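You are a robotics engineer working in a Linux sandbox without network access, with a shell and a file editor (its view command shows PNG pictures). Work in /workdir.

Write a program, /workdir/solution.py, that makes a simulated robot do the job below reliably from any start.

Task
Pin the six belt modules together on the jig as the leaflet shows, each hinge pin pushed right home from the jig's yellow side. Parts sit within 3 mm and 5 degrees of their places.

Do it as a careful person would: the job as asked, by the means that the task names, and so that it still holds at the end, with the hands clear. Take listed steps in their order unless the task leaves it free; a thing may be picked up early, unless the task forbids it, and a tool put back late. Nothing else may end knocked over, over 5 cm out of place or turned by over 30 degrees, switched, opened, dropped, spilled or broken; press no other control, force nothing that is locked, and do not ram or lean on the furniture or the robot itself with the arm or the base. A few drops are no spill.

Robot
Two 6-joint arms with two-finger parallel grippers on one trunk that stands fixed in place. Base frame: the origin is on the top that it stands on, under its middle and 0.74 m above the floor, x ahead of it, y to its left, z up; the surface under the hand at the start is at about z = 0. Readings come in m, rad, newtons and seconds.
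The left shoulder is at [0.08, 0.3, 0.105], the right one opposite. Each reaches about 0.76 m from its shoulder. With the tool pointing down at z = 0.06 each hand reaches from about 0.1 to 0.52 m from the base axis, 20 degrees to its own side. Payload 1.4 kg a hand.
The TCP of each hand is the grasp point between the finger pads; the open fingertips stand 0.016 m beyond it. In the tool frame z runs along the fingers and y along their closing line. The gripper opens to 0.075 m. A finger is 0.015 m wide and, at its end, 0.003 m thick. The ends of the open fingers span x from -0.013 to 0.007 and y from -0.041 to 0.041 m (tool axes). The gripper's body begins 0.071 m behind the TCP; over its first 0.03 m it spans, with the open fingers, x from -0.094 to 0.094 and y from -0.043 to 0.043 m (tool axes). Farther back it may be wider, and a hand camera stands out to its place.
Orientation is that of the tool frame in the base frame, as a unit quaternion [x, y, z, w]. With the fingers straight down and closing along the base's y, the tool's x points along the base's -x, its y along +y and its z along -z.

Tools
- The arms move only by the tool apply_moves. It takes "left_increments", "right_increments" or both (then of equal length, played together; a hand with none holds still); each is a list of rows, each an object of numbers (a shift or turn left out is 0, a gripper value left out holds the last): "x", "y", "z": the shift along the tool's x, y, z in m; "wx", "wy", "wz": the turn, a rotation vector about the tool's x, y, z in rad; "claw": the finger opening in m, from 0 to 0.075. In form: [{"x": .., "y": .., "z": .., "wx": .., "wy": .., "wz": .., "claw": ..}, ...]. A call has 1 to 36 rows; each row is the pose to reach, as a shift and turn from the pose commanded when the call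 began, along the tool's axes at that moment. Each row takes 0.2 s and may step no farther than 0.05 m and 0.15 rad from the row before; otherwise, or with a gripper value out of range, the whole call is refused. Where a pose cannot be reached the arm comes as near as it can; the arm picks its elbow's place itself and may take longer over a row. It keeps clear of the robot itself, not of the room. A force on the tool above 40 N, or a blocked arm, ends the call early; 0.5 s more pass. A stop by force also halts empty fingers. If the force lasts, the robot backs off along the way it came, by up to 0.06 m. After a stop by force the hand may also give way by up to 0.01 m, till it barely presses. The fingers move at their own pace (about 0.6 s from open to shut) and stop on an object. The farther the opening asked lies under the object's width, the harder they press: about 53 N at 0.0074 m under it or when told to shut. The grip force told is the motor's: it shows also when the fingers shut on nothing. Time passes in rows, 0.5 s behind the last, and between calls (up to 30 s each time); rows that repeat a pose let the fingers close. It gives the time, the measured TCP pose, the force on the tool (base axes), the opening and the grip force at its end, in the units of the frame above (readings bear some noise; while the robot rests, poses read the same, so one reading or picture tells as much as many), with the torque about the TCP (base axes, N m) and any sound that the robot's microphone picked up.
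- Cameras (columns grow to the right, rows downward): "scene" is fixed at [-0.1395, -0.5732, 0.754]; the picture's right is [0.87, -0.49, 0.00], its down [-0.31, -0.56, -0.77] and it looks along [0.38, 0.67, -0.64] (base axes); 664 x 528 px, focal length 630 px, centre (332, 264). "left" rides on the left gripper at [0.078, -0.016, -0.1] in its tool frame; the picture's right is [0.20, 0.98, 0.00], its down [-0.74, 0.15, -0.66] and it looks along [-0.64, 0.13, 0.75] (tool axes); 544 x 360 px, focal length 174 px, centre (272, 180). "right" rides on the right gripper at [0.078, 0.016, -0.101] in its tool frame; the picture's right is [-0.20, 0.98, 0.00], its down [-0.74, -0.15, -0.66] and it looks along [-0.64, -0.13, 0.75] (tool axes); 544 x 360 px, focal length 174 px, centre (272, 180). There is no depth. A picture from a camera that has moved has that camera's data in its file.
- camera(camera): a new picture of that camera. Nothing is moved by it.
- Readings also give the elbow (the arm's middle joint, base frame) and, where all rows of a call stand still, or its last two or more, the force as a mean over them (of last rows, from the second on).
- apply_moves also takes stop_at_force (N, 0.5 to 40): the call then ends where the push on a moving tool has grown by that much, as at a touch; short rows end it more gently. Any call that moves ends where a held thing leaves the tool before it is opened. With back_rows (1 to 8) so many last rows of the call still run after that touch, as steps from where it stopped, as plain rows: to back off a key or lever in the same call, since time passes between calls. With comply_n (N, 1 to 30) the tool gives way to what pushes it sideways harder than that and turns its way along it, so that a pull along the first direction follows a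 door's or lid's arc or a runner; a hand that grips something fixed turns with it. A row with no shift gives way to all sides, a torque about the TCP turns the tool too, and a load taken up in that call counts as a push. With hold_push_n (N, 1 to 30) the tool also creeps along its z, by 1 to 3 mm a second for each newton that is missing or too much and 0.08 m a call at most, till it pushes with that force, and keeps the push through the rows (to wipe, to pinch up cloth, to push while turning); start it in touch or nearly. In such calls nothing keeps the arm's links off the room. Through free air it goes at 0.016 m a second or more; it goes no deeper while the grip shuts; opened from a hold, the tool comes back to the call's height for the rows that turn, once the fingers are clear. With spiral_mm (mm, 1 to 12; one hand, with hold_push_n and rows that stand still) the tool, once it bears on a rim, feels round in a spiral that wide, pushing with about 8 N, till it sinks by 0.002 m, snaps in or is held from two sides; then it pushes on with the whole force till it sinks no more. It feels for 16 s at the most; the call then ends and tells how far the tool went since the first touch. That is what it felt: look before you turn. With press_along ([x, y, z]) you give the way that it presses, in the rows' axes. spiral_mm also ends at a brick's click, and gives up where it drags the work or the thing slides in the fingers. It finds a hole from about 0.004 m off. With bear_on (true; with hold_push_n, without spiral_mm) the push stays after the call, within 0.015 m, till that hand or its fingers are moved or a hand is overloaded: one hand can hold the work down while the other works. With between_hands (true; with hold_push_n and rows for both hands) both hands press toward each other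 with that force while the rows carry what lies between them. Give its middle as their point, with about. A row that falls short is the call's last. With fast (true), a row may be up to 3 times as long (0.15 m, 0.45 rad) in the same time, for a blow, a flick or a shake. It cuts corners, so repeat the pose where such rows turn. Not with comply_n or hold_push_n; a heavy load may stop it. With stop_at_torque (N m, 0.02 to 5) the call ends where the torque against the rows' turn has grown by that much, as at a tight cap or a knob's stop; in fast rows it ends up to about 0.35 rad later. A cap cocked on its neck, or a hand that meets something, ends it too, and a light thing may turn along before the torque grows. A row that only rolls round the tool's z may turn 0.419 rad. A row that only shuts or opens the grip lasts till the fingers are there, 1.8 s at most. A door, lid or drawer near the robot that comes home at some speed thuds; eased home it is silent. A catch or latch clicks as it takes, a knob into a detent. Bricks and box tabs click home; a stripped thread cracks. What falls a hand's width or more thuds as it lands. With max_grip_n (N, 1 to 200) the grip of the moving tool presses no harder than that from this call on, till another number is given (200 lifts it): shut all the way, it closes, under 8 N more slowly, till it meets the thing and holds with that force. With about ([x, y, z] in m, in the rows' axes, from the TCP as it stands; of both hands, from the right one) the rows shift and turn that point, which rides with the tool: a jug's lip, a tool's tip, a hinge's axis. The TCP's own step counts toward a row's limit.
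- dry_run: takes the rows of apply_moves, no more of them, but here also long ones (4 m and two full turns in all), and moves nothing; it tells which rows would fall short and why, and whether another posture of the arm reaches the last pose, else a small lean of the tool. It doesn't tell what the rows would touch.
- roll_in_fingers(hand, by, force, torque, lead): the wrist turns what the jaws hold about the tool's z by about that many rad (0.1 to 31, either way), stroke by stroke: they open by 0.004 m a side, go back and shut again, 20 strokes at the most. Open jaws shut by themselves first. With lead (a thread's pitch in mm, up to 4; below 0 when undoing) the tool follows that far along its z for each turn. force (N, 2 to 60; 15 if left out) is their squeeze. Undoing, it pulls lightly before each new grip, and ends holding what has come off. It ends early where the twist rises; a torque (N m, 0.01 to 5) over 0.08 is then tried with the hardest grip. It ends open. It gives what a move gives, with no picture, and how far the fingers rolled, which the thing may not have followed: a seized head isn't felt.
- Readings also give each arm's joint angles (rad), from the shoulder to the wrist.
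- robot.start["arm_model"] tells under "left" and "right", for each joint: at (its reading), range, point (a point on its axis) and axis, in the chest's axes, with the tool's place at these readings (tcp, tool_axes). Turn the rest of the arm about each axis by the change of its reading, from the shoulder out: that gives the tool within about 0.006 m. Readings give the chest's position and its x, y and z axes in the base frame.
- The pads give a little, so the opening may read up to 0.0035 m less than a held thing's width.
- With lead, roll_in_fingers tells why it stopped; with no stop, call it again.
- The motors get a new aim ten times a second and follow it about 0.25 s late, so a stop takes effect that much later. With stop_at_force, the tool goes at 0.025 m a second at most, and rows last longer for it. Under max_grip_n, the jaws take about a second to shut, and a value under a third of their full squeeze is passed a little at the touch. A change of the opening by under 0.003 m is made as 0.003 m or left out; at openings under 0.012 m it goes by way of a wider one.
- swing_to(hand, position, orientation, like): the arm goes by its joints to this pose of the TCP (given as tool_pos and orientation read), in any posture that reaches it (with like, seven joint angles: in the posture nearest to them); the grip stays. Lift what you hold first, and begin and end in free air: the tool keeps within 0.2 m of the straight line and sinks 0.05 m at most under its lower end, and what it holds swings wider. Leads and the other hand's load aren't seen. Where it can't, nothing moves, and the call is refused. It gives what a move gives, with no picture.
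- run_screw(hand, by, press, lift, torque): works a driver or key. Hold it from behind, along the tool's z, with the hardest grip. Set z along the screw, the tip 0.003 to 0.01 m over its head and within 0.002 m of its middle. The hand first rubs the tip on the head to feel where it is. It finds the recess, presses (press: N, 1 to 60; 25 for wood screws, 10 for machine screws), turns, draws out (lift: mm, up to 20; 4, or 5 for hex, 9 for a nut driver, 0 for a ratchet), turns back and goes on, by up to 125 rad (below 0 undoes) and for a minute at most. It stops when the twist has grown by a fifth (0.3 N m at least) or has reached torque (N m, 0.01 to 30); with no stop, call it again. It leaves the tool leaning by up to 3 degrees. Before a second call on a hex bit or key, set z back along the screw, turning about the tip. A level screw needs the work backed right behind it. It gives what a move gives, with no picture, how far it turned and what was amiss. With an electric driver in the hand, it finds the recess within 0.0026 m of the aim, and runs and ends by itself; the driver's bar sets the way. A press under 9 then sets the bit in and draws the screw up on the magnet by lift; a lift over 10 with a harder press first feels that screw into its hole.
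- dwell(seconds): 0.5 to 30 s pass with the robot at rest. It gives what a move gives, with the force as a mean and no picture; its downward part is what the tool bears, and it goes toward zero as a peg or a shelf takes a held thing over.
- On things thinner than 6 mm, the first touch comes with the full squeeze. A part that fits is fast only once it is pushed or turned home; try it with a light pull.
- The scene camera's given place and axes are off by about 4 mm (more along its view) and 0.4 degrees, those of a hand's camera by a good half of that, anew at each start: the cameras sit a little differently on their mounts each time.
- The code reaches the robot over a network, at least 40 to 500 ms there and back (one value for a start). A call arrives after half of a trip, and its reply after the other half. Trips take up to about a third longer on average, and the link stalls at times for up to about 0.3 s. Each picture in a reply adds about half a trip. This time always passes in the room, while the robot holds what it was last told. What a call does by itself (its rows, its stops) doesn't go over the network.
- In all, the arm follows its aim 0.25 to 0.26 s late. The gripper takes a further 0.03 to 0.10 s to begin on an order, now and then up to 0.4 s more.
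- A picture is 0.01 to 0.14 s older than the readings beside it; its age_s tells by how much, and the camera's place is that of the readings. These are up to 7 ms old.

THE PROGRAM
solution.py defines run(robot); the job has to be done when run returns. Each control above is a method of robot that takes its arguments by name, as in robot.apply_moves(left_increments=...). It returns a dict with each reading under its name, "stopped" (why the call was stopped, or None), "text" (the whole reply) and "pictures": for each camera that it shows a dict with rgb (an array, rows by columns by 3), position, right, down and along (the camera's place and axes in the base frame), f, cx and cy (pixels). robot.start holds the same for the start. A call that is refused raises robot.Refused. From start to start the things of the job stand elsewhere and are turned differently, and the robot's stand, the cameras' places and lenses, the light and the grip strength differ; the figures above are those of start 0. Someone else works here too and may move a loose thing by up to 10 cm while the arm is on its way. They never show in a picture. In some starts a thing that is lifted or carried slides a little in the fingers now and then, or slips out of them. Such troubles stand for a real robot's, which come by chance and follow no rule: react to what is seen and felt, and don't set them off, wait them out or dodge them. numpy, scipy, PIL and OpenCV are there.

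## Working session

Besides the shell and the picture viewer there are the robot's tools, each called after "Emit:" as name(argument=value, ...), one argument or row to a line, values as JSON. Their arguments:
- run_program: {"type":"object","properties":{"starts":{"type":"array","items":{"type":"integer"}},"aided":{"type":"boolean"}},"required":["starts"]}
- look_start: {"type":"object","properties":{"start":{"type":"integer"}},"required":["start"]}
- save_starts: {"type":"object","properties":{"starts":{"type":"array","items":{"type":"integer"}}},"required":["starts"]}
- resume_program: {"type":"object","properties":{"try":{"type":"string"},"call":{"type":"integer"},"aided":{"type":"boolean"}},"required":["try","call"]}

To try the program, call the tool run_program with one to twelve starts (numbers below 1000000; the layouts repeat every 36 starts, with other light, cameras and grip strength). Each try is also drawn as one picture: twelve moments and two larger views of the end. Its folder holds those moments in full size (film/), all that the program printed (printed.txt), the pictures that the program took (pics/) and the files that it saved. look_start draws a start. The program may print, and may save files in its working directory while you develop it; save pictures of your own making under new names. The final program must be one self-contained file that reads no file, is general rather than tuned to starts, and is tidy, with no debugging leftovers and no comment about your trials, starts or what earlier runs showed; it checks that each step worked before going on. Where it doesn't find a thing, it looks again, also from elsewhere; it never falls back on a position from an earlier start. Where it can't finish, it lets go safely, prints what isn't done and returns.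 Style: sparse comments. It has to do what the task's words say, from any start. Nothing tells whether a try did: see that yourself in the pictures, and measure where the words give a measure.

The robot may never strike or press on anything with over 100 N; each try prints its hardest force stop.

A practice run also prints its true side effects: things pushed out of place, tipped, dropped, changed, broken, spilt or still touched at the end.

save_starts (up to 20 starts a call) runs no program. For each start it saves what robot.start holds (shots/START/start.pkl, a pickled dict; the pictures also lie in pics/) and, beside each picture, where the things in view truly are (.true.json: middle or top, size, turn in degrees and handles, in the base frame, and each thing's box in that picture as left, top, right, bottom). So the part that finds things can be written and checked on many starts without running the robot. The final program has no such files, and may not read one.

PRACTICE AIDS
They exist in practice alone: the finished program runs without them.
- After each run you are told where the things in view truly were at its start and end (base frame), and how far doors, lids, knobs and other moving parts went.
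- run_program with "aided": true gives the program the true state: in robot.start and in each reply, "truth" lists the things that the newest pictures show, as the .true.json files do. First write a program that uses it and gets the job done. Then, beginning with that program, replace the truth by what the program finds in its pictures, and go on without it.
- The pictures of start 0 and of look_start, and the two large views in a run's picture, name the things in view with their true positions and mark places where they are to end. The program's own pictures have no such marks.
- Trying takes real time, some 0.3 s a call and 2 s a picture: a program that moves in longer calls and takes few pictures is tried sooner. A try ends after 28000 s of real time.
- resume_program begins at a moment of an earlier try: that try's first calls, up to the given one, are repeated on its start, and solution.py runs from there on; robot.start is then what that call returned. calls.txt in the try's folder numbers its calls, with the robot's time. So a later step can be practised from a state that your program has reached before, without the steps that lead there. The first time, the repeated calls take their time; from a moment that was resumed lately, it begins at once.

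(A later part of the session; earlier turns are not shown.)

```bash
cd /workdir && cat src/h_plan.py
```

```text
# ---------------------------------------------------------------- ways to hold and to push

FINGERTIP = 14.5 * MM * Z
FINGER_RIM = skin(SHAPES["finger+"].solids[:1], .5 * MM)
ABOVE = 18 * MM                     # at this height over its seat a module clears its neighbours
LET_GO = np.array([22, 28, 31.5, 34.5]) * MM    # how far from home a pin may be left; farther out, it tips its module


def holding(tip, yaw, tilt=0.0):
    """The tool's pose in a part's axes: the fingertip at a place, turned about the vertical, then about the pads' axis."""
    return pose(tip, rot(yaw * Z) @ DOWN @ rot(tilt * Y)) @ pose(-FINGERTIP)


def raised(T, height):
    return pose(height * Z) @ T


def drawn(T, distance):
    return T @ pose(-distance * Z)


def afloat(tools, height):
    """Lifts tool poses until the fingertips are this far above the table."""
    tips = np.vstack([(FINGER_RIM + 6 * MM * Y) * [1, side, 1] for side in (1, -1)])
    lift = np.maximum(height - carry(tools, tips)[..., 2].min(-1), 0)
    return tools + np.multiply.outer(lift, pose(Z) - pose())


def hover(T):
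    return drawn(raised(T, ABOVE), 40 * MM)


def pusher(yaw, half, slope, lean, roll):
    """Shut fingers behind a pin's head, by the half width and the slope of their leading side."""
    slant = max(slope - lean, 0)
    edge = pose([-PIN_HALF - 11 * MM * np.tan(slant), 0, -5 * MM], rot(-lean * Y))
    return turned(roll * X) @ edge @ holding(-half * X, yaw), 4 * slant ** 2 + .3 * (lean ** 2 + roll ** 2)


def pin_grip(yaw, tilt, depth, shaft=None):
    """On a pin's head, or on its shaft from a given point on; costly if the pads get little of it."""
    grip = holding(np.zeros(3), yaw, tilt)
    grip = raised(grip, -depth - carry(grip, FINGER_RIM)[:, 2].min())
    x, _, z = carry(grip, FINGER_RIM).T
    low, under = x[z < 2.5 * MM], x[z < -1 * MM]
    if shaft is None:
        shift = min(PIN_NECK - (2 if yaw else 3.5) * MM - low.max(), HEAD_MIDDLE - (under.min() + under.max()) / 2)
        under = np.clip(under + shift, -PIN_HALF, PIN_NECK)
    else:
        shift = max(shaft - low.min(), PIN_NECK + 2 * MM - x[z < 7 * MM].min())
    return pose(shift * X) @ grip, tilt ** 2 + 3 * ramp(np.ptp(under), 8 * MM, 2.5 * MM) ** 2 + .7 * (depth < 6 * MM) + 2 * (shaft is not None)


def table_of(choices):
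    return tuple(map(np.array, zip(*choices)))


Handling = collections.namedtuple("Handling", "grips prices turns turn_prices shut wide leans yaws")
MODULE = Handling(*table_of((holding([0, 0, -2.5 * MM], yaw, tilt), 2 * tilt ** 2 + abs(np.cos(yaw)))
                            for yaw in degrees(0, 270, 90) for tilt in degrees(-48, 48, 6)),
                  *table_of((turned(yaw * Z), 3 * bool(yaw)) for yaw in degrees(-12, 12, 12)),
                  54 * MM, 71 * MM, pose(MODULE_HALF_HEIGHT * Z)[None], degrees(0, 300, 60))
PIN = Handling(*table_of(pin_grip(yaw, tilt, *where) for where in ([7.5 * MM], [5 * MM], [6 * MM, -11 * MM], [3.8 * MM, -16 * MM])
                         for yaw, most in ((0, 24), (np.pi, 40)) for tilt in degrees(-40, most, 8)),
               *table_of((turned(roll * X), 1.5 * roll ** 2 + 9 * roll ** 4) for roll in degrees(-60, 60, 20)),
               12 * MM, 24 * MM,
               np.array([pose([PIN_HALF, 0, 2.2 * MM], rot((PIN_SLOPE + lean) * Y)) @ pose(-PIN_HALF * X) for lean in degrees(0, 60, 20)]),
               degrees(0, 315, 45))
HANDLING = {WHITE: MODULE, BLUE: MODULE, ORANGE: PIN}
ROLLS = table_of((turned(roll * X), .5 * roll ** 2) for roll in degrees(-70, 70, 10))
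PUSHERS = table_of(pusher(yaw, half * MM, slope, lean, roll) for lean in degrees(-30, 40, 10) for roll in degrees(-75, 75, 15)
                   for yaw, half, slope in ((0, 5.8, .73), (np.pi / 2, 2.7, .17), (np.pi, 6, 0), (-np.pi / 2, 2.7, .17)))
OUTLOOKS = table_of((turned(yaw * Z) @ pose(R=DOWN @ rot(tilt * Y)) @ pose([-.02, 0, -.12]), tilt ** 2)
                    for yaw in degrees(0, 330, 30) for tilt in degrees(-40, 40, 20))


# ---------------------------------------------------------------- choosing among them

def cheapest(costs):
    return costs.min(), np.unravel_index(costs.argmin(), costs.shape)


class Ways:
    """The ways (arm, variant, grip) to pass a row of stations (tool poses, opening), and how awkward each is."""

    def __init__(self, scene, stations, extra, ignore=()):
        self.scene, self.stations, self.rehearsed = scene, stations, set()
        self.costs = np.array([self.rate(arm, ignore) for arm in scene.arms]) + extra if stations else extra

    def rate(self, arm, ignore):
        qs = np.array([joints_for(arm.hand, tools.reshape(-1, 4, 4)) for tools, _ in self.stations])
        spare = np.minimum(slack(qs - arm.bias.value), np.nan_to_num(qs[..., 2]) - .36).min(0)
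        good = spare > .025
        room = np.ones((3, len(good)))
        for q, (_, width) in zip(qs[::-1], self.stations[::-1]):
            if good.any():
                room[:, good] = np.minimum(arm.room(q[good], width, ignore=ignore, alone=True), room[:, good])
                good &= (room.T > [2 * MM, .3 * MM, 3 * MM]).all(1)
        stretch = ramp(np.nan_to_num(qs[..., 2]).min(0), 1.1, .4)
        cost = 2 * ramp(spare, .15, 0) ** 2 + stretch ** 2 + ramp(room[[0, 1, 2, 2]].T, np.array([.025, .003, .035, .013]), 0) ** 2 @ [3, 1.5, 3, 12]
        return np.where(good, cost, np.inf).reshape(self.stations[0][0].shape[:2])

    def works(self, way):
        """Whether there is a route to the first station; if not, the way is struck out."""
        if self.stations and way not in self.rehearsed:
            self.rehearsed.add(way)
            arm, (tools, width) = self.scene.arms[way[0]], self.stations[0]
            self.scene.make_way(arm)
            try:
                arm.route(arm.posture(tools[way[1:]]), width)
            except Trouble:
                self.costs[way] = np.inf
                log('   refused', arm.hand, way[1:])
        return np.isfinite(self.costs[way])


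def settle(chains, patience=80):
    """The cheapest chain of legs that works, as (cost, chain, ways). The Ways of one leg share arm and grip."""
    def choice(chain):
        total, picks = len(chain) - 1, []
        for leg in chain:
            cost, (a, k) = cheapest(sum(ways.costs.min(1) for ways in leg))
            total += cost
            picks += [(a, ways.costs[a, :, k].argmin(), k) for ways in leg]
        return total, chain, picks

    for _ in range(patience * bool(chains)):
        cost, chain, picks = min(map(choice, chains), key=lambda found: found[0])
        if np.isinf(cost):
            break
        if all(ways.works(way) for ways, way in zip(sum(chain, []), picks)):
            return cost, chain, picks
    return np.inf, None, None


Plan = collections.namedtuple("Plan", "part arm turn grip variant site")


class Planner:
    def __init__(self, scene):
        self.scene, self.rng, self.unrest = scene, np.random.default_rng(0), 0.0

    def ways(self, stations, extra=0.0, ignore=()):
        ways = Ways(self.scene, stations, extra, ignore)
        ways.costs += self.unrest * self.rng.random(ways.costs.shape[::2])[:, None]
        return ways

    def single(self, stations, extra, ignore=()):
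        """The best (cost, arm, number) among tool poses, the nearer to where the arm stands the better."""
        ways = self.ways([(tools[None], width) for tools, width in stations], extra, ignore)
        for costs, arm in zip(ways.costs, self.scene.arms):
            costs += .08 * np.nan_to_num(norm(joints_for(arm.hand, stations[0][0]) - arm.q))
        cost, _, picks = settle([[[ways]]])
        return (cost, self.scene.arms[picks[0][0]], picks[0][2]) if picks else (cost, None, None)

    def at_rest(self, part, tools, extra=0.0):
        """Ways to take or leave a part with the tool at these poses (variant, grip)."""
        handling = HANDLING[part.kind]
        stations = [(hover(tools), handling.wide), (raised(tools, ABOVE), handling.wide), (tools, handling.shut), (tools, handling.wide)]
        return self.ways(stations, extra, [part])

    def pushing(self, number, out, pins=()):
        home, behind = (self.scene.hinge(number, d) @ PUSHERS[0] for d in (0, out + 4 * MM))
        return self.single([(raised(behind, ABOVE), 0), (behind, 0), (home, 0)], PUSHERS[1], pins)

    def feeding(self, number, grips, prices):
        """Ways to start a pin into its hinge; the variants are where it is let go and how the hand is rolled."""
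        tools = ROLLS[0][:, None] @ grips
        front = np.concatenate([self.scene.hinge(number, ENTRY + 5 * MM) @ tools] * len(LET_GO))
        end = np.concatenate([self.scene.hinge(number, out) @ tools for out in LET_GO])
        stations = [(raised(front, ABOVE), 12 * MM), (front, 12 * MM), (drawn(end, 14 * MM), 18 * MM), (end, 18 * MM), (end, 5 * MM)]
        return self.ways(stations, (prices[:, None] + ROLLS[1]).reshape(-1, 1))

    def righting(self, pin, number):
        """A grip on a pin that droops from its hinge, from which it can be fed on."""
        holds = PIN.turns[:, None] @ PIN.grips
        tools, end = pin.pose @ holds, self.scene.hinge(number, LET_GO[1]) @ holds
        stations = [(hover(tools), PIN.wide), (tools, PIN.wide), (drawn(end, 14 * MM), 18 * MM), (end, 18 * MM), (end, 5 * MM)]
        _, _, picks = settle([[[self.ways(stations, PIN.prices + PIN.turn_prices[:, None], [pin])]]])
        if not picks:
            raise NoWay("no hand can get at a drooping pin")
        a, turn, k = picks[0]
        log('RIGHT', self.scene.arms[a].hand, turn, k)
        return Plan(pin, self.scene.arms[a], PIN.turns[turn], PIN.grips[k], None, None)

    def clearings(self, part):
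        """Free places on the table among the things of the job, the nearest to the jig first."""
        scene = self.scene
        spots = np.array([(x, scene.jig.place[1] + y, 12 * MM) for x in np.arange(.15, .56, .05) for y in np.arange(-.48, .5, .06)])
        spots = spots[(scene.elbow_room(spots, part) > .06) & (norm(spots - BASES[:, None]).min(0) > .13)]
        return spots[np.argsort(norm(spots - scene.jig.place) - np.minimum(norm(spots - BASES[:, None]).min(0), .25))]

    def sites(self, part, spots):
        return [level(*spot[:2], 0, yaw) for spot in spots for yaw in HANDLING[part.kind].yaws]

    def laying(self, part, site, grips):
        """Ways to lay a part down: flat, or on a slant if it has swung in the fingers."""
        leans = HANDLING[part.kind].leans[:None if len(grips) == 1 else 1]
        return self.at_rest(part, afloat(site @ leans[:, None] @ grips, 3 * MM), 2. * np.arange(len(leans))[:, None])

    def resting_place(self, part):
        """Where and on which slant the hand that holds a part can lay it down."""
        holding = Ways(self.scene, [], self.holder(part))
        sites = {self.laying(part, site, inv(part.value)[None]): site for site in self.sites(part, self.clearings(part)[:20])}
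        _, chain, picks = settle([[[holding, ways]] for ways in sites])
        if not chain:
            raise NoWay("there is no place to lay a part down")
        return sites[chain[0][1]], picks[1][1]

    def holder(self, part):
        return np.where([[[arm is part.parent]] for arm in self.scene.arms], 0, np.inf)

    def carry_plan(self, parts, giving, regrip):
        """Which hand takes which part how: straight to its place, or else to the table for another grip."""
        arms, handling = self.scene.arms, HANDLING[parts[0].kind]
        held = [part for part in parts if part.parent in arms]
        if held:
            grips = inv(held[0].value)[None]
            takings = {held[0]: Ways(self.scene, [], self.holder(held[0]))}
        else:
            grips, prices = handling.grips, handling.prices + handling.turn_prices[:, None]
            takings = {part: self.at_rest(part, (part.pose @ handling.turns)[:, None] @ grips, prices) for part in parts}
        takings = {part: ways for part, ways in takings.items() if np.isfinite(ways.costs).any()}
        onward = giving(handling.grips) if takings and (regrip or not held) else None
        direct = giving(grips) if held else onward
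        chains = [[[ways, direct]] for part, ways in takings.items() if part not in regrip]
        cost, chain, picks = settle(chains)
        sites = {}
        if takings and cost > 4:
            part, taking = min(takings.items(), key=lambda item: item[1].costs.min())
            onward, spots = onward or giving(handling.grips), self.clearings(part)
            for batch in np.array_split(spots, len(spots) // 5 + 1):
                for site in self.sites(part, batch):
                    putting = self.laying(part, site, grips)
                    if np.isfinite(putting.costs.min(1) + taking.costs.min(1)).any():
                        retaking = self.at_rest(part, site @ handling.leans[:1, None] @ handling.grips, handling.prices)
                        chains.append([[taking, putting], [retaking, onward]])
                        sites[putting] = site
                cost, chain, picks = settle(chains)
                if chain:
                    break
        if not chain:
            raise NoWay("no hand can bring a part to its place")
        (a, turn, k), (_, variant, _) = picks[:2]
        part, site = next(part for part, ways in takings.items() if ways is chain[0][0]), sites.get(chain[0][1])
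        log('PLAN', part.kind, part.place * 1e3, arms[a].hand, round(cost, 2), 'turn', turn, 'grip', k, 'variant', variant, 'rest', None if site is None else site[:3, 3] * 1e3, [tuple(map(int, p)) for p in picks[2:]])
        return Plan(part, arms[a], handling.turns[turn], grips[k], variant, site)


FLIPS = np.array([pose(), turned(np.pi * Z)])
```

```bash
cd /workdir && cat src/i_job.py
```

```text
# ---------------------------------------------------------------- the job

HOME = 1.5 * MM
PADS = pose(FINGERTIP - 5 * MM * Z)


def squared(T, axis):
    """A part's pose in the hand after the pads have centred it and pressed one of its axes into line."""
    turn = np.cross(T[:3, axis], Y * np.sign(T[1, axis]))
    return pose(T[:3, 3] * [1, 0, 1], rot(turn) @ T[:3, :3])


class Job:
    def __init__(self, robot):
        self.scene = Scene(robot)
        self.planner = Planner(self.scene)
        self.arms, self.jig, self.rack = self.scene.arms, self.scene.jig, self.scene.rack
        self.pushes = collections.Counter()
        self.unsure = set()     # parts whose pose between the pads is not to be trusted

    def travel(self, arm, T, claw=None):
        self.scene.make_way(arm)
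        arm.travel(T, claw)

    # -- looking

    def look(self, arm, *needed):
        """Takes a picture and fits the fixtures in view, the bodies that have to be seen and the load."""
        scene = self.scene
        view = scene.view(arm)
        for body in dict.fromkeys((self.jig, self.rack, *needed)):
            if (body in needed or scene.shown(view, body) > .3) and not scene.fit(view, body) and body in needed:
                if body.kind in HANDLING:
                    body.doubt(spread(4 * MM, 0, 0, .1))
                else:
                    arm.play.doubt(2 * PLAY)
                if not scene.fit(view, body, .45, 1000):
                    body.present = body in (self.jig, self.rack)
                    raise Trouble("something is not where it was")
        if arm.load:
            self.check_load(arm, view)
        return view

    def check_load(self, arm, view):
        """Follows a part that has slid or swung between the pads."""
        scene, load = self.scene, arm.load
        if arm.width < MM:
            raise Trouble("a part slipped out of the fingers")
        if scene.screened(view, load) > .3:
            return
        is_pin, across = load.kind == ORANGE, abs(load.value[1, :3])
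        least, sigma = .35 if is_pin else .5, np.r_[4 * MM * (1 - across), .15 * across]
        marks = np.array([HEAD_MIDDLE * X, PIN_NECK * X]) if is_pin else load.shape.corners
        saved, before = scene.save(), view.project(carry(load.pose, marks))
        load.doubt(sigma)
        found = scene.fit(view, load, least, 800)
        slid = norm(view.project(carry(load.pose, marks)) - before).mean()
        log('   load', found, round(slid, 2))
        if slid < 2.2 and (found or not is_pin and (scene.matches(view, load) or 1) > .45):
            scene.restore(saved)
            if not is_pin:
                scene.fit(view, load, least, 0)
            return
        if not found:
            guesses = [(view, PADS @ turned(swing * Y) @ inv(PADS) @ load.value) for swing in degrees(-60, 60, 15)]
            swung = scene.best(load, guesses, sigma * [.5, .5, .5, 1, 1, 1], least)
            log('   swung', bool(swung), gap(saved[1][scene.unknowns.index(load)]['value'], load.value) * 1e3)
        if load not in self.unsure and (is_pin or not found):
            self.unsure.add(load)
            raise Trouble("a part is not in the fingers as it was")

    def aim(self, arm, target, body, tolerance, turn=.012, point=np.zeros(3)):
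        """Brings a point of the tool to where it is at a pose that depends on what is seen."""
        for _ in range(6):
            arm.slide(target(), settle=True)
            view = self.look(arm, body)
            miss = gap(arm.pose @ pose(point), target() @ pose(point))
            log('   miss', miss * 1e3)
            if (abs(miss[:3]) < tolerance).all() and norm(miss[3:]) < turn:
                break
        return view

    def observe(self, place, earlier=()):
        """A hand's picture of a place from close by, from another side than the earlier eyes."""
        tools, prices = pose(place) @ OUTLOOKS[0], OUTLOOKS[1]
        for eye in earlier:
            prices = prices + 3 * ramp(norm(carry(tools, MOUNT[:3, 3]) - eye), .14, .04)
        _, arm, k = self.planner.single([(tools, OPEN)], prices)
        if arm is None:
            raise Trouble("no hand can look there")
        self.travel(arm, tools[k], None if arm.load else OPEN)
        return self.look(arm)

    # -- taking and leaving

    def take(self, plan):
        part, arm, handling = plan.part, plan.arm, HANDLING[plan.part.kind]
        anchor, is_pin = part.parent or part, part.kind == ORANGE

        def tool():
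            return part.pose @ plan.turn @ plan.grip

        def check(view):
            if is_pin and (self.scene.matches(view, part) or 1) < .5:
                part.present = False
                raise Trouble("a pin is not where it was")

        if not part.parent:
            part.doubt(spread(2 * MM, 0, 0, .02))
        self.travel(arm, hover(tool()), handling.wide)
        check(self.look(arm, anchor))
        if is_pin:
            check(self.aim(arm, lambda: drawn(tool(), 18 * MM), anchor, 1.5 * MM, .02))
        else:
            self.aim(arm, lambda: raised(tool(), ABOVE), anchor, 3 * MM, .04)
        arm.slide(tool(), speed=.03 if is_pin else .06)
        short = norm(arm.trim(tool(), .8 * MM if is_pin else 1.5 * MM, 3))
        if short > 5 * MM:
            part.present = False
            raise Trouble("the fingers met something beside a part")
        if is_pin:
            check(self.look(arm, anchor))
        log('   at part', gap(arm.pose, tool()) * 1e3)
        self.close_on(part, arm, plan)

    def close_on(self, part, arm, plan):
        before, axis = arm.pose, abs(plan.grip[:2, 1]).argmax()
        width, sigma = 55.2 * MM, np.r_[1.5 * MM - 1.1 * MM * np.eye(3)[axis], .006 + .024 * np.eye(3)[axis]]
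        askew = part.kind != ORANGE and plan.turn[0, 0] < .99
        if part.kind == ORANGE:
            width = 12 * MM if carry(plan.grip, FINGERTIP)[0] < PIN_NECK else 5.4 * MM
            sigma = [.8 * MM, .2 * MM, .8 * MM, 0, .01, .004]
        arm.grip(0.0)
        log('   width', arm.width)
        if not width - 3.8 * MM < arm.width < width + 5 * MM * askew:
            part.present = False
            raise Trouble("the fingers did not close on the part")
        self.unsure.discard(part)
        if askew or part.kind == ORANGE and not part.parent and head_of(part.pose)[2] > 7.5 * MM:
            self.unsure.add(part)
        part.put(squared(inv(nudged(before, gap(before, arm.pose) / 2)) @ part.pose @ plan.turn, axis), sigma, arm)

    def release(self, arm, part, T, sigma, parent=None):
        here = arm.pose
        part.put(T, sigma, parent)
        self.unsure.discard(part)
        arm.grip(min(arm.width + 14 * MM, 68 * MM))
        arm.slide(raised(here, ABOVE), hover(here))

    def set_down(self, arm, part, site, lean):
        leans = HANDLING[part.kind].leans
        self.travel(arm, hover(site @ leans[lean] @ inv(part.value)))
        self.look(arm)
        tool = afloat(raised(site @ leans[lean] @ inv(part.value), -MM), .5 * MM)
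        arm.slide(raised(tool, ABOVE), tool, speed=.04)
        arm.trim(tool, [1, 1, MM], 2)
        self.release(arm, part, site @ leans[0], [3 * MM, 5 * MM, .1 * MM, .001, .002, .08])

    def bring(self, parts, giving):
        """Takes one of the parts in hand; gives the plan, or None if the part needs another grip."""
        plan = self.planner.carry_plan(parts, giving, self.unsure)
        if plan.part.parent is not plan.arm:
            self.take(plan)
            plan.arm.slide(raised(plan.arm.pose, ABOVE), hover(plan.arm.pose))
            self.look(plan.arm)
        if plan.site is not None:
            self.set_down(plan.arm, plan.part, plan.site, plan.variant)
        elif plan.part not in self.unsure:
            return plan

    # -- modules

    def place_module(self, number):
        loose = [m for m in self.scene.modules if m.kind == BELT[number] and m.present and m.parent is not self.jig]
        if not loose:
            raise Trouble("no module of this kind is to be seen")
        goals = self.jig.pose @ seat(number) @ FLIPS
        plan = self.bring(loose, lambda grips: self.planner.at_rest(loose[0], goals[:, None] @ grips))
        if plan:
            self.seat_module(plan.arm, plan.part, number, FLIPS[plan.variant])

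    def seat_module(self, arm, module, number, flip):
        def target(height, aside=0.0):
            return self.jig.pose @ pose([aside, 0, height]) @ seat(number) @ flip @ inv(module.value)

        self.travel(arm, hover(target(0)))
        self.look(arm, self.jig)
        for aside in np.array([0, 0, .8, -.8]) * MM:
            self.aim(arm, lambda: target(ABOVE, aside), self.jig, np.array([.45, .7, 1.2]) * MM)
            for height in (10 * MM, -1.5 * MM):
                arm.slide(target(height, aside), speed=.02)
                short = -arm.trim(target(height, aside), [1, 1, 2.7 * MM], 2)[2]
                log('   seat', height, gap(arm.pose, target(height)) * 1e3)
                if short > 4 * MM:
                    break
            else:
                self.release(arm, module, seat(number), SEATED, self.jig)
                return self.check_seat(self.look(arm, self.jig), module, number)
            arm.slide(target(ABOVE, aside))
            module.doubt(spread(MM, MM, .015, .015))
            self.look(arm, self.jig)
        self.unsure.add(module)
        raise Trouble("a module does not go down on its peg")

    def check_seat(self, view, module, number):
        saved = self.scene.save()
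        module.doubt(spread(2 * MM, 3 * MM, .08, .05))
        found = self.scene.fit(view, module, .5, 600)
        off = gap(seat(number), module.value)
        log('   seated', found, off * 1e3)
        if not found or norm(off[:3]) > 4 * MM or norm(off[3:]) > .11:
            module.put(module.pose, spread(MM, MM, .03, .03))
            module.present = found
            raise Trouble("a module does not sit on its peg")
        self.scene.restore(saved)

    # -- pins

    def pin_hinge(self, number):
        scene, planner = self.scene, self.planner
        pin = scene.on_jig(scene.pins, HINGES[number])
        if pin is None:
            loose = [p for p in scene.pins if p.present and p.parent is not self.jig]
            if not loose:
                raise Trouble("no pin is to be seen")
            prices = np.array([3 * ramp(out, 22 * MM, 35 * MM) ** 3 + planner.pushing(number, out)[0] / 2 for out in LET_GO])
            plan = self.bring(loose, lambda grips: planner.feeding(number, grips, prices))
            if not plan:
                return
            pin, (depth, roll) = plan.part, divmod(plan.variant, len(ROLLS[0]))
            self.feed_pin(plan.arm, pin, number, ROLLS[0][roll], LET_GO[depth])
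        elif norm(scene.stray(pin, number)) > 7 * MM:
            self.right_pin(pin, number)
        self.push_pin(pin, number)

    def feeder(self, pin, number, roll, aside=0.0):
        """The tool's pose as a function of how far out a held pin is."""
        return lambda out: raised(self.scene.hinge(number, out), aside) @ roll @ inv(pin.value)

    def feed_pin(self, arm, pin, number, roll, depth):
        self.travel(arm, self.feeder(pin, number, roll, ABOVE)(ENTRY + 5 * MM))
        self.look(arm, self.jig)
        for aside in np.array([0, 0, 1.8, -1.8]) * MM:
            target = self.feeder(pin, number, roll, aside)
            self.aim(arm, lambda: target(ENTRY + 5 * MM), self.jig, np.array([1.5, .7, .7]) * MM, .015, carry(pin.value, PIN_HALF * X))
            if self.drive_pin(arm, pin, number, target, depth):
                return
            if pin in self.unsure or arm.width < MM:
                break
        self.unsure.add(pin)
        raise Trouble("a pin does not find its hole")

    def right_pin(self, pin, number):
        plan, out = self.planner.righting(pin, number), self.scene.out(pin, number)
        pin.doubt([3 * MM, 2 * MM, 3 * MM, 0, .05, .03])
        self.take(plan)
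        target = self.feeder(pin, number, plan.turn)
        with contextlib.suppress(Trouble):
            plan.arm.slide(target(out), speed=.015)
            self.look(plan.arm, self.jig)
        if not self.drive_pin(plan.arm, pin, number, target, min(LET_GO[1], out - MM)):
            raise Trouble("a pin does not go further in")

    def drive_pin(self, arm, pin, number, target, depth):
        """Feeds a held pin along its hinge and lets go. Where it sticks too early, it is drawn out again."""
        scene, inward = self.scene, self.jig.pose[:3, 0]
        with contextlib.suppress(Trouble):
            for _ in range(3):
                start = scene.out(pin, number)
                for out in np.linspace(start, depth, max(round((start - depth) / (4 * MM)), 1) + 1)[1:]:
                    arm.inch(target(out))
                    if out + 3 * MM < scene.out(pin, number) < ENTRY - 8 * MM:
                        arm.press(target(out), 3 * inward)
                    log('   fed', round(out * 1e3), gap(pin.pose @ pose(PIN_HALF * X), scene.hinge(number, out) @ pose(PIN_HALF * X))[:3] * 1e3)
                    if scene.out(pin, number) > out + 4 * MM:
                        break
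                self.look(arm, self.jig)
                log('   fed to', scene.out(pin, number) * 1e3)
                if not max(depth + .5 * MM, 33 * MM) < scene.out(pin, number) < 42 * MM:
                    break
        if scene.out(pin, number) > 36.5 * MM:
            with contextlib.suppress(Trouble):
                arm.slide(pose((scene.out(pin, number) - ENTRY - 5 * MM) * inward) @ arm.pose, speed=.03)
        if arm.width < MM or scene.out(pin, number) > ENTRY - 6 * MM:
            return False
        here = arm.pose
        scene.hang(pin, number, scene.out(pin, number))
        self.unsure.discard(pin)
        arm.grip(max(arm.width + 8 * MM, 14 * MM))
        arm.slide(drawn(here, 14 * MM), raised(drawn(here, 14 * MM), 20 * MM))
        self.check_pin(self.look(arm, self.jig), pin, number)
        return True

    def check_pin(self, view, pin, number):
        """Measures how far a pin stands out of its hinge."""
        scene = self.scene
        pin.doubt([3 * MM, 0, 0, 0, 0, 0])
        scene.fit(view, pin, .3, 400)
        match = scene.matches(view, pin)
        log('   pin out', scene.out(pin, number) * 1e3, match, scene.stray(pin, number) * 1e3)
        if match is not None and match < .5:
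            pin.present = False
            raise Trouble("a pin is not in its hinge")

    def push_pin(self, pin, number):
        scene = self.scene
        cost, arm, k = self.planner.pushing(number, scene.out(pin, number), [pin])
        if arm is None:
            raise NoWay("no hand can get behind a pin")
        log('PUSH', number, arm.hand, round(cost, 2), 'lean', k // 44 * 10 - 30, 'roll', k // 4 % 11 * 15 - 75, 'yaw', k % 4 * 90)
        start = max(scene.out(pin, number), MM) + 4 * MM

        def tool(out):
            return pose(scene.stray(pin, number) * min(out / (start - 4 * MM), 1) ** 2) @ scene.hinge(number, out) @ PUSHERS[0][k]

        self.travel(arm, raised(tool(start), ABOVE), 0.0)
        self.look(arm, self.jig)
        self.aim(arm, lambda: tool(start), self.jig, 1.2 * MM, .03)
        for out in np.linspace(start, 0, int(start / (4 * MM)) + 2)[1:]:
            arm.inch(tool(out))
        log('   pushed', gap(arm.pose, tool(0)) * 1e3)
        arm.press(arm.pose, min(8 + 3 * self.pushes[pin], 17) * self.jig.pose[:3, 0])
        self.pushes[pin] += 1
        out = max(gap(arm.pose, tool(0))[:3] @ self.jig.pose[:3, 0], 0)
        scene.hang(pin, number, out)
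        back = tool(out + 5 * MM)
        arm.slide(back, raised(back, ABOVE))
        with contextlib.suppress(Trouble):
            arm.slide(raised(back, 2 * ABOVE))
            arm.grip(45 * MM)
        self.check_pin(self.look(arm, self.jig), pin, number)
        if scene.out(pin, number) > HOME:
            raise Trouble("a pin does not go home")

    # -- the whole

    def todo(self):
        """The open steps, in the leaflet's order; pins only once all modules are on."""
        scene = self.scene
        steps = [(f"module {n + 1} is not on the jig", self.place_module, n)
                 for n, y in enumerate(PEGS) if not scene.on_jig(scene.modules, y)]
        unfinished = bool(steps)
        for n in np.argsort([norm(carry(self.jig.pose, y * Y) - BASES).min() for y in HINGES]):
            pin = scene.on_jig(scene.pins, HINGES[n])
            if unfinished or pin is None or scene.out(pin, n) > HOME:
                steps.append((f"pin {n + 1} is not home", None if unfinished else self.pin_hinge, n))
        return steps

    def inspect(self):
        """Looks over every module on the jig and every pin in it."""
        scene = self.scene
        for numbers in ((0, 1), (2, 3), (4, 5)):
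            view = self.observe(carry(self.jig.pose, seat(numbers[0])[:3, 3] - [.01, HINGES[1] / 2, 0]))
            for n in numbers:
                if module := scene.on_jig(scene.modules, PEGS[n]):
                    self.check_seat(view, module, n)
                if n < len(HINGES) and (pin := scene.on_jig(scene.pins, HINGES[n])):
                    self.check_pin(view, pin, n)

    def back_off(self, arm):
        """Takes a hand out of the work: straight up if it can, else along the fingers or away from the robot."""
        for way in (Z, Z, -arm.pose[:3, 2], Z + X / 2):
            if arm.pose[2, 3] > .085:
                return
            with contextlib.suppress(Trouble):
                if not arm.load and MM < arm.width < OPEN - 4 * MM:
                    arm.grip(min(arm.width + 9 * MM, OPEN))
                cramped = arm.room(arm.q[None], arm.width)[2, 0] < 12 * MM
                free = pose(4 * MM * X) @ arm.pose if cramped else drawn(arm.pose, 10 * MM)
                arm.slide(free, pose(way * (.095 - free[2, 3]) / max(way[2], .5)) @ free)

    def recover(self):
        for arm in self.arms:
            if (part := arm.load) and arm.width < MM:
                self.unsure.discard(part)
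                part.put(part.pose, np.zeros(6))
                part.present = False
            self.back_off(arm)
        self.search()

    def examine(self, place):
        views = [self.observe(place)]
        if any(not pin.present for pin in self.scene.pins):
            views += [self.observe(place, [views[0].camera.place]), self.scene.view()]
        self.scene.survey(views)

    def search(self):
        """Looks for whatever has gone astray: first where it last was, then all around."""
        scene = self.scene
        for part in scene.lost:
            if part.kind in HANDLING and part.place.any() and not part.present:
                with contextlib.suppress(Trouble):
                    self.examine(part.place * [1, 1, .3])
        for headings, reach in (((1.25, .5, -.25, -1.), 0.0), ((-.8, -1.4), 0.0), ((1.6, .9, .1, -.6, -1.4), .3)):
            if scene.lost:
                views = scene.look_around(headings, reach)
                for _, eye, ray in scene.stray_heads(views)[:2]:
                    if any(not pin.present for pin in scene.pins) and self.rack.present:
                        scene.now()
                        with contextlib.suppress(Trouble):
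                            self.examine(eye + ray * (.02 - eye[2]) / ray[2])
                scene.now()

    def start(self):
        for arm in self.arms:
            arm.go([arm.q - [0, .15, 0, 0, 0, 0], lookout(arm.q[0])])
        self.search()
        if not (self.jig.present and self.rack.present):
            raise Trouble("the jig or the pin rack is not to be seen")

    def work(self):
        self.start()
        attempts, failures = collections.Counter(), collections.Counter()
        while True:
            steps = [step for step in self.todo() if step[1] and attempts[step[0]] < 10]
            name, step, number = steps[0] if steps else ("inspection", None, None)
            checkpoint(self, name)
            attempts[name] += 1
            self.planner.unrest = .4 * failures[name]
            try:
                if step:
                    step(number)
                elif attempts[name] > 3:
                    break
                else:
                    self.inspect()
                    if not any(step[1] and attempts[step[0]] < 10 for step in self.todo()):
                        break
            except Trouble as why:
                log('TROUBLE', name, why)
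                failures[name] += 1
                attempts[name] += 4 * isinstance(why, NoWay)
                with contextlib.suppress(Trouble):
                    self.recover()
                    if failures[name] == 3:
                        self.inspect()

    def finish(self):
        """Lays down whatever is still held, takes the hands away and tells what is left undone."""
        for arm in self.arms:
            with contextlib.suppress(Trouble):
                self.back_off(arm)
                if arm.load:
                    self.set_down(arm, arm.load, *self.planner.resting_place(arm.load))
            with contextlib.suppress(Trouble):
                arm.park()
        left = [name for name, _, _ in self.todo()]
        print("Not done: " + "; ".join(left) if left else "The belt is pinned.")
```

```bash
cd /workdir && cat tmp/t.sh; bash tmp/t.sh 035 | cut -c1-220 | head -120; cat src/y_dev.py src/z_run.py
```

```text
#!/bin/bash
# t.sh run [context]: troubles of all starts of a run
for d in /workdir/runs/$1*; do echo "=== $(basename $d)"; grep -v "^      \[.* ok\|miss\|load True [01]\|fed [0-9]\|seat \|at part\|seated True\|CHECKPOINT\|   refused" $d/log.txt | sed 's/np.int64//g; s/\(\.[0-9][0-9]\)[0-9]*/\1/g; s/hand out of reach, approached as far as the arm can//' | cut -c1-200 | grep -B${2:-2} TROUBLE | uniq; done
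=== 035_start288
PLAN 1 [317.5 649.6   8. ] left 1.71 turn 1 grip 62 variant 1 rest None []
   width 0.05
TROUBLE module 1 is not on the jig the left arm fell short: out of reach or held up
PLAN 1 [199.9 310.9  86.7] left 0.83 turn 0 grip 0 variant 1 rest None []
TROUBLE module 1 is not on the jig the left arm fell short: out of reach or held up
PLAN 1 [202.6 304.2  86.2] left 1.28 turn 0 grip 0 variant 1 rest None []
TROUBLE module 1 is not on the jig the left arm fell short: out of reach or held up
PLAN 1 [-292.4  568.3  294.4] left 1.37 turn 0 grip 0 variant 1 rest None []
TROUBLE module 1 is not on the jig the left arm fell short: out of reach or held up
PLAN 1 [197.9 320.2  66.9] left 1.62 turn 0 grip 0 variant 1 rest None []
TROUBLE module 1 is not on the jig the left arm fell short: out of reach or held up
PLAN 1 [203.2 316.4  81.7] left 0.78 turn 0 grip 0 variant 1 rest None []
TROUBLE module 1 is not on the jig the left arm fell short: out of reach or held up
PLAN 1 [201.5 309.5  85.2] left 1.8 turn 0 grip 0 variant 1 rest None []
TROUBLE module 1 is not on the jig the left arm fell short: out of reach or held up
PLAN 1 [199.7 319.7  66.8] left 1.26 turn 0 grip 0 variant 1 rest None []
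TROUBLE module 1 is not on the jig the left arm fell short: out of reach or held up
PLAN 1 [201.4 315.5  81.5] left 1.96 turn 0 grip 0 variant 1 rest None []
TROUBLE module 1 is not on the jig the left arm fell short: out of reach or held up
PLAN 1 [203.6 304.8  86.2] left 1.53 turn 0 grip 0 variant 1 rest None []
TROUBLE module 1 is not on the jig the left arm fell short: out of reach or held up
--
   load False 0.0
   swung False [0. 0. 0. 0. 0. 0.]
TROUBLE module 2 is not on the jig a part is not in the fingers as it was
--
      [205] 1 FAIL e0.00 c0.00 n386 [ 0.  0.  0. -0. -0.  0.]
TROUBLE module 4 is not on the jig something is not where it was
=== 035_start289
   width 0.01
   !! 154 apply_moves stopped in row 5 (right hand): the held thing left the tool; the commanded pose is now the measured one {'stopped in row 5 (right hand)': 'the held thing left the tool; the comma
TROUBLE pin 5 is not home the right arm fell short: stopped in row 5 (right hand): the held thing left the tool; the commanded pose is now the measured one
=== 035_start291
   load False 0.0
   swung True [   -5.7     0.      8.5    -0.  -1051.5     0. ]
TROUBLE pin 5 is not home a part is not in the fingers as it was
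--
   fed to 54.41
   fed to 58.21
TROUBLE pin 4 is not home a pin does not find its hole
=== 035_start299
PLAN 1 [250.  -22.1   8. ] right 8.52 turn 1 grip 24 variant 0 rest None []
   width 0.05
TROUBLE module 5 is not on the jig no hand can bring a part to its place
TROUBLE module 6 is not on the jig no hand can bring a part to its place
=== 035_start302
PLAN 1 [-10.4 419.4   8. ] left 1.47 turn 1 grip 28 variant 1 rest None []
   width 0.05
TROUBLE pin 2 is not home no hand can bring a part to its place
TROUBLE pin 1 is not home no hand can bring a part to its place
TROUBLE pin 3 is not home no hand can bring a part to its place
TROUBLE pin 4 is not home no hand can bring a part to its place
--
   width 0.01
   !! 270 apply_moves None {'right ': "row 2 (row 2: the arm would meet the robot's body; short by 0.00 m and 0.01 rad)"}
TROUBLE pin 5 is not home the right arm fell short: out of reach or held up
--
PLAN 4 [ 99.2 182.6  92.5] right 7.76 turn 0 grip 0 variant 13 rest None []
   !! 275 apply_moves None {'right ': "row 3 (row 3: the arm would meet the robot's body; short by 0.00 m and 0.01 rad)"}
TROUBLE pin 5 is not home the right arm fell short: out of reach or held up
PLAN 4 [ 95.7 180.   88.5] right 8.07 turn 0 grip 0 variant 13 rest None []
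   !! 281 apply_moves None {'right ': "row 2 (row 2: the arm would meet the robot's body; short by 0.00 m and 0.03 rad)"}
TROUBLE pin 5 is not home the right arm fell short: out of reach or held up
PLAN 4 [ 329.9 -336.4  233.5] right 8.69 turn 0 grip 0 variant 13 rest None []
   !! 294 apply_moves None {'right ': "row 11 (row 11: the arm would meet the robot's body; short by 0.00 m and 0.03 rad)"}
TROUBLE pin 5 is not home the right arm fell short: out of reach or held up
PLAN 4 [100.5 182.1  89.9] right 7.79 turn 0 grip 0 variant 13 rest None []
   !! 298 apply_moves None {'right ': "row 3 (row 3: the arm would meet the robot's body; short by 0.00 m and 0.01 rad)"}
TROUBLE pin 5 is not home the right arm fell short: out of reach or held up
--
PLAN 4 [ 95.2 179.8  95.5] right 9.07 turn 0 grip 0 variant 13 rest None []
   !! 303 apply_moves None {'right ': "row 3 (row 3: the arm would meet the robot's body; short by 0.00 m and 0.01 rad)"}
TROUBLE pin 5 is not home the right arm fell short: out of reach or held up
PLAN 4 [ 94.4 180.5  87.6] right 8.06 turn 0 grip 0 variant 13 rest None []
   !! 307 apply_moves None {'right ': "row 3 (row 3: the arm would meet the robot's body; short by 0.00 m and 0.01 rad)"}
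TROUBLE pin 5 is not home the right arm fell short: out of reach or held up
PLAN 4 [ 94.7 181.7  88. ] right 9.46 turn 0 grip 0 variant 13 rest None []
   !! 311 apply_moves None {'right ': "row 9 (row 9: the arm would meet the robot's body; short by 0.00 m and 0.01 rad)"}
TROUBLE pin 5 is not home the right arm fell short: out of reach or held up
--
PLAN 4 [ 99.2 181.8  94.5] right 9.01 turn 0 grip 0 variant 13 rest None []
   !! 316 apply_moves None {'right ': "row 3 (row 3: the arm would meet the robot's body; short by 0.00 m and 0.01 rad)"}
TROUBLE pin 5 is not home the right arm fell short: out of reach or held up
--
PLAN 4 [100.4 181.9  95.8] right 10.17 turn 0 grip 0 variant 13 rest None []
   !! 321 apply_moves None {'right ': "row 3 (row 3: the arm would meet the robot's body; short by 0.00 m and 0.01 rad)"}
TROUBLE pin 5 is not home the right arm fell short: out of reach or held up
=== 035_start307
   width 0.00
   load True 6.99
TROUBLE pin 4 is not home a part is not in the fingers as it was
--
      [243] rack FAIL e0.55 c0.64 n140 [-0.   0.1  0.1 -0.5 -0.1  0.1]
      [243] 4 FAIL e0.39 c0.58 n182 [-0.  -0.4  0.1  0.5  0.3 -0.4]
TROUBLE pin 4 is not home a pin is not where it was
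--
   width 0.00
   load True 4.2
TROUBLE pin 4 is not home a part is not in the fingers as it was
--
      [294] rack FAIL e0.60 c0.59 n281 [ 0.   0.1 -0.2  0.1 -0.1 -0.3]
   load True 2.71
TROUBLE pin 4 is not home a part is not in the fingers as it was
--
      [310] 4 FAIL e0.43 c0.58 n183 [-0.8 -0.9 -1.2 -0.6  1.  -0.2]
      [310] 4 FAIL e0.25 c0.61 n183 [-0.1 -0.5 -0.4 -0.   0.1 -0.1]
TROUBLE pin 4 is not home something is not where it was
   pin? [203.3 -40.4   8.6] 0.76
   found pin [203.4 -12.7   4.1] [-0.6 99.8 -6.8] None
TROUBLE pin 5 is not home no hand can bring a part to its place


# ---- development only
import pickle, time as _time
np.set_printoptions(precision=1, suppress=True, linewidth=220)
USUAL = {h + k for h in SIDE for k in ('_tool_pos', '_width', '_orientation', '_joint angles', '_finger_force', '_elbow', '_torque', '_wrist_force', '_mean force', " joints allow a turn about the tool's z of")} | {'chest position', 'chest axes', 'truth', 'text', 'pictures', 'stopped', 'arm_model', 'taken', 'clock'}
class Recorder:
    def __init__(s, robot):
        s.robot, s.log, s.Refused = robot, [], robot.Refused
        s.start = robot.start; s.truth = robot.start.get('truth'); s.keep('start', {}, robot.start)
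    def keep(s, name, k, r):
        r = dict(r)
        if r.get('truth'): s.truth = r['truth']
        if 'pictures' in r: r['pictures'] = {c: {**p, 'rgb': cv2.imencode('.png', p['rgb'])[1]} for c, p in r['pictures'].items()}
        s.log.append((name, k, r))
        if name != 'dry_run' and (r.get('stopped') or set(r) - USUAL): log('   !!', len(s.log) - 1 + s.offset, name, r.get('stopped'), {k: r[k] for k in set(r) - USUAL})
    def __getattr__(s, name):
        def call(**k):
            try: r = getattr(s.robot, name)(**k)
            except s.Refused as why:
                s.log.append(('refused ' + name, k, {'text': str(why)})); log('   !! refused', len(s.log) - 1 + s.offset, name, str(why)[:200]); raise
            s.keep(name, k, r); return r
        return call
    def dump(s): pickle.dump(s.log, open('log.pkl', 'wb')); open('log.txt', 'w').write('\n'.join(LOG) + '\n')

def state_of(sc):
    ids = {id(x): i for i, x in enumerate(sc.unknowns + sc.arms)}
    return dict(cov=sc.cov.astype(np.float64), u=[(u.value, getattr(u, 'present', None), ids.get(id(getattr(u, 'parent', None)))) for u in sc.unknowns],
                arms=[(a.read, a.width, a.command, a.latest) for a in sc.arms], table={k: table_colour(v) for k, v in sc.samples.items()})
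def set_state(sc, st):
    L = sc.unknowns + sc.arms; sc.cov = st['cov'].copy()
    for u, (v, p, par) in zip(sc.unknowns, st['u']):
        u.value = v
        if p is not None: u.present = p; u.parent = None if par is None else L[par]
    for a, s in zip(sc.arms, st['arms']): a.read, a.width, a.command, a.latest = s
    sc.samples = {k: [np.tile(v, (100, 100, 1))] * 4 for k, v in st['table'].items()}
_view = Scene.view
def _v(sc, arm=None):
    st = state_of(sc); v = _view(sc, arm)
    if hasattr(sc.robot, 'log') and isinstance(sc.robot, Recorder):
        sc.robot.log[-1][1]['state'] = st; v.n = len(sc.robot.log) - 1 + sc.robot.offset
    return v
Scene.view = _v
Recorder.offset = 0
_fit = Scene.fit
def _f(sc, view, body, *a, **k):
    ok = _fit(sc, view, body, *a, **k); f = Fit.last
    log(f'      [{getattr(view, "n", "")}] {body.kind} {"ok" if ok else "FAIL"} e{f.edge_score:.2f} c{f.colour_score:.2f} n{f.length:.0f}', f.step[view.camera.parent.play.slot] * 1e3 if view.camera.parent and body.parent is None else '')
    return ok
Scene.fit = _f
_run = Fit.run
def _r(f, *a, **k):
    Fit.last = f; return _run(f, *a, **k)
Fit.run = _r
LOG = []
def log(*a):
    LOG.append(' '.join(map(str, a)))
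def checkpoint(job, name):
    r = job.scene.robot; n = len(r.log) - 1 + r.offset
    pickle.dump((n, state_of(job.scene)), open(f'ck_{n}.pkl', 'wb')); log('CHECKPOINT', name, n)
def resumed(robot, run, name):
    log = pickle.load(open(f'/workdir/runs/{run}/log.pkl', 'rb'))
    start = dict(log[0][2]); start['pictures'] = {c: {**p, 'rgb': cv2.imdecode(p['rgb'], 1)} for c, p in start['pictures'].items()}
    n, st = pickle.load(open(f'/workdir/runs/{run}/ck_{name}.pkl', 'rb'))[:2]
    class R:
        def __getattr__(s, k): return getattr(robot, k)
    r = R(); r.start = start
    rec = Recorder(r); rec.offset = n
    job = Job(rec); set_state(job.scene, st)
    return rec, job

RESUME = None
def run(robot):
    if RESUME: robot, job = resumed(robot, *RESUME)
    else: robot = Recorder(robot); job = Job(robot)
    try:
        if RESUME: job.start = lambda: None
        try:
            job.work()
        except Trouble as why:
            print("Stopped:", why)
        job.finish()
        print('troubles', sum(l.startswith('TROUBLE') for l in LOG), 'odd', sum('!!' in l for l in LOG), 'calls', len(robot.log))
    finally: robot.dump()
```

```bash
cd /workdir && cat tmp/q8.py; cat tmp/rd.py; cat tmp/lib.py | head -40; head -30 runs/035_start288/log.txt | cut -c1-200
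```

```text
exec(open('/workdir/tmp/lib.py').read())
np.set_printoptions(precision=3)
for d in sorted(glob.glob('runs/03[24]*')):
    L=pickle.load(open(d+'/log.pkl','rb')); G=[]
    for n,(name,k,r) in enumerate(L):
        if 'state' in k:
            for hand,a in zip(SIDE,k['state']['arms']):
                g=gap(a[2],tool_pose(hand,a[3][0])); G.append((norm(g[:3]),norm(g[3:]),n))
    G=np.array(G); print(d[5:],np.percentile(G[:,0],[50,99,100]),np.percentile(G[:,1],[50,99,100]),G[G[:,0].argmax(),2])
exec(open('/workdir/tmp/v.py').read().split("if __name__")[0])
L,off,sc=load(sys.argv[1]); hand=sys.argv[2]
for n in range(int(sys.argv[3]),int(sys.argv[4])+1):
    name,k,r=L[n-off]
    if name!='apply_moves': print(n,name); continue
    rows=k.get(hand+'_increments')
    print(n,len(rows) if rows else 0,np.array(r[hand+'_tool_pos'])*1e3,'F',np.array(r[hand+'_wrist_force']),'T',np.array(r[hand+'_torque'])*100,'w %.1f'%(r[hand+'_width']*1e3),'q',np.array(r[hand+'_joint angles'])*1e3, r['stopped'] or '')
import glob,pickle,time,sys,json,re
exec(compile(''.join(open(f).read() for f in sorted(glob.glob('/workdir/src/[a-x]_*.py'))),'/workdir/solution.py','exec'))
np.set_printoptions(precision=1,suppress=True,linewidth=220)
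def unpack(r):
    if 'pictures' in r: r={**r,'pictures':{c:{**p,'rgb':cv2.imdecode(p['rgb'],1)} for c,p in r['pictures'].items()}}
    return r
class End(Exception): pass
class Replay:
    Refused=KeyError
    def __init__(s,run):
        s.log=pickle.load(open(f'/workdir/runs/{run}/log.pkl','rb')); s.start=unpack(s.log[0][2]); s.k=0
    def __getattr__(s,name):
        def call(**k):
            s.k+=1
            if s.k>=len(s.log) or s.log[s.k][0]!=name: raise End(f'{s.k} {name}')
            return unpack(s.log[s.k][2])
        return call
def overlay(view,bodies,sc=2,gam=.7):
    im=cv2.resize(((view.rgb[:,:,::-1]/255.)**gam*255).astype(np.uint8),None,fx=sc,fy=sc,interpolation=cv2.INTER_CUBIC)
    for b in bodies:
        if b.kind=='leaflet':
            u=(view.project(carry(b.pose,[(0,y,0) for y in np.linspace(-.21,.21,80)]+[(.41*z,y,z) for y in(-.21,.21) for z in np.linspace(0,.26,30)]))+.5)*sc
        else:
            f=Fit(view,[b]); u=(f.lay(b,f.edges()[0][1])[1]+.5)*sc
        for p in u:
            if abs(p).max()<9000: cv2.circle(im,tuple(p.astype(int)),int(sc>=4),(255,0,255),-1)
    return im
def tile(ims,cols,size,out='/workdir/tmp/a.png'):
    R=[]
    for im in ims:
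        k=min(size[0]/im.shape[1],size[1]/im.shape[0]); im=cv2.resize(im,None,fx=k,fy=k,interpolation=cv2.INTER_AREA if k<1 else cv2.INTER_LINEAR)[:size[1],:size[0]]
        R.append(cv2.copyMakeBorder(im,0,size[1]-im.shape[0],0,size[0]-im.shape[1],0))
    while len(R)%cols: R.append(R[0]*0)
    cv2.imwrite(out,np.vstack([np.hstack(R[k:k+cols]) for k in range(0,len(R),cols)]))
def truths(n):
    T={}
    for c in ['scene','left','right']:
        for x in json.load(open(f'/workdir/shots/{n%36}/pics/000_{c}.true.json'))['things']: T[(x['name'],tuple(x['centre']))]=x
    return list(T.values())
def yaw(T): return np.degrees(np.arctan2(T[1,0],T[0,0]))
      [12] jig ok e0.84 c0.88 n639 [-0.1  0.4  0.5  1.2  0.5 -0.1]
      [14] jig ok e0.84 c0.91 n1403 [ 0.8 -1.  -2.4 -3.1 -2.5 -1.7]
      [7] rack ok e0.80 c0.96 n1445 [-0.2  0.6  0.6 -0.1  5.1 -2.1]
      [12] rack ok e0.74 c0.92 n1098 [-1.5  2.1  2.6 -2.3  1.3  4. ]
      [14] rack ok e0.76 c0.93 n1298 [ 0.4  0.  -0.3 -0.4 -6.3  3.4]
      [18] rack ok e0.83 c0.92 n1396 
CHECKPOINT module 1 is not on the jig 18
PLAN 1 [317.5 649.6   8. ] left 1.71 turn 1 grip 62 variant 1 rest None []
      [21] jig ok e0.91 c0.92 n718 [-1.4 -0.3  1.3 -1.9  5.5 -7.5]
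      [21] 1 ok e0.83 c0.88 n393 [-0.5  0.6  0.7  0.2 -0.4  1.6]
      [23] jig ok e0.95 c0.93 n425 [ 0.  -0.6 -0.1 -2.4 -1.2 -0.2]
      [23] 1 ok e0.84 c0.91 n456 [-0.4  0.4  0.8  0.  -0.   1.4]
   miss [ 1.3  0.2  0.5  2.2  1.6 -0.6]
   at part [0.2 0.9 1.2 0.9 1.1 1.6]
   width 0.0542
      [27] jig ok e0.92 c0.91 n726 [-0.4 -0.3 -0.1 -0.6  0.3 -1.4]
      [27] 1 ok e0.82 c0.92 n473 
   load True 1.29
      [27] 1 ok e0.81 c0.92 n474 
      [30] jig ok e0.69 c0.77 n884 [ 0.6  0.2  6.2  5.5 -2.1  1.4]
      [30] 1 ok e0.80 c0.93 n472 
   load True 0.5
      [30] 1 ok e0.77 c0.91 n473 
      [32] jig ok e0.71 c0.65 n912 [ 0.7 -1.1  2.6 -0.3 -4.5  3. ]
      [32] 1 ok e0.86 c0.90 n470 
   load True 0.36
      [32] 1 ok e0.84 c0.90 n472 
   miss [-0.7  1.9  1.6  1.5  4.3 -8. ]
      [34] jig ok e0.70 c0.67 n921 [ 0.2 -0.9  0.7 -0.7 -1.1 -0.2]
      [34] 1 ok e0.85 c0.89 n471 
```

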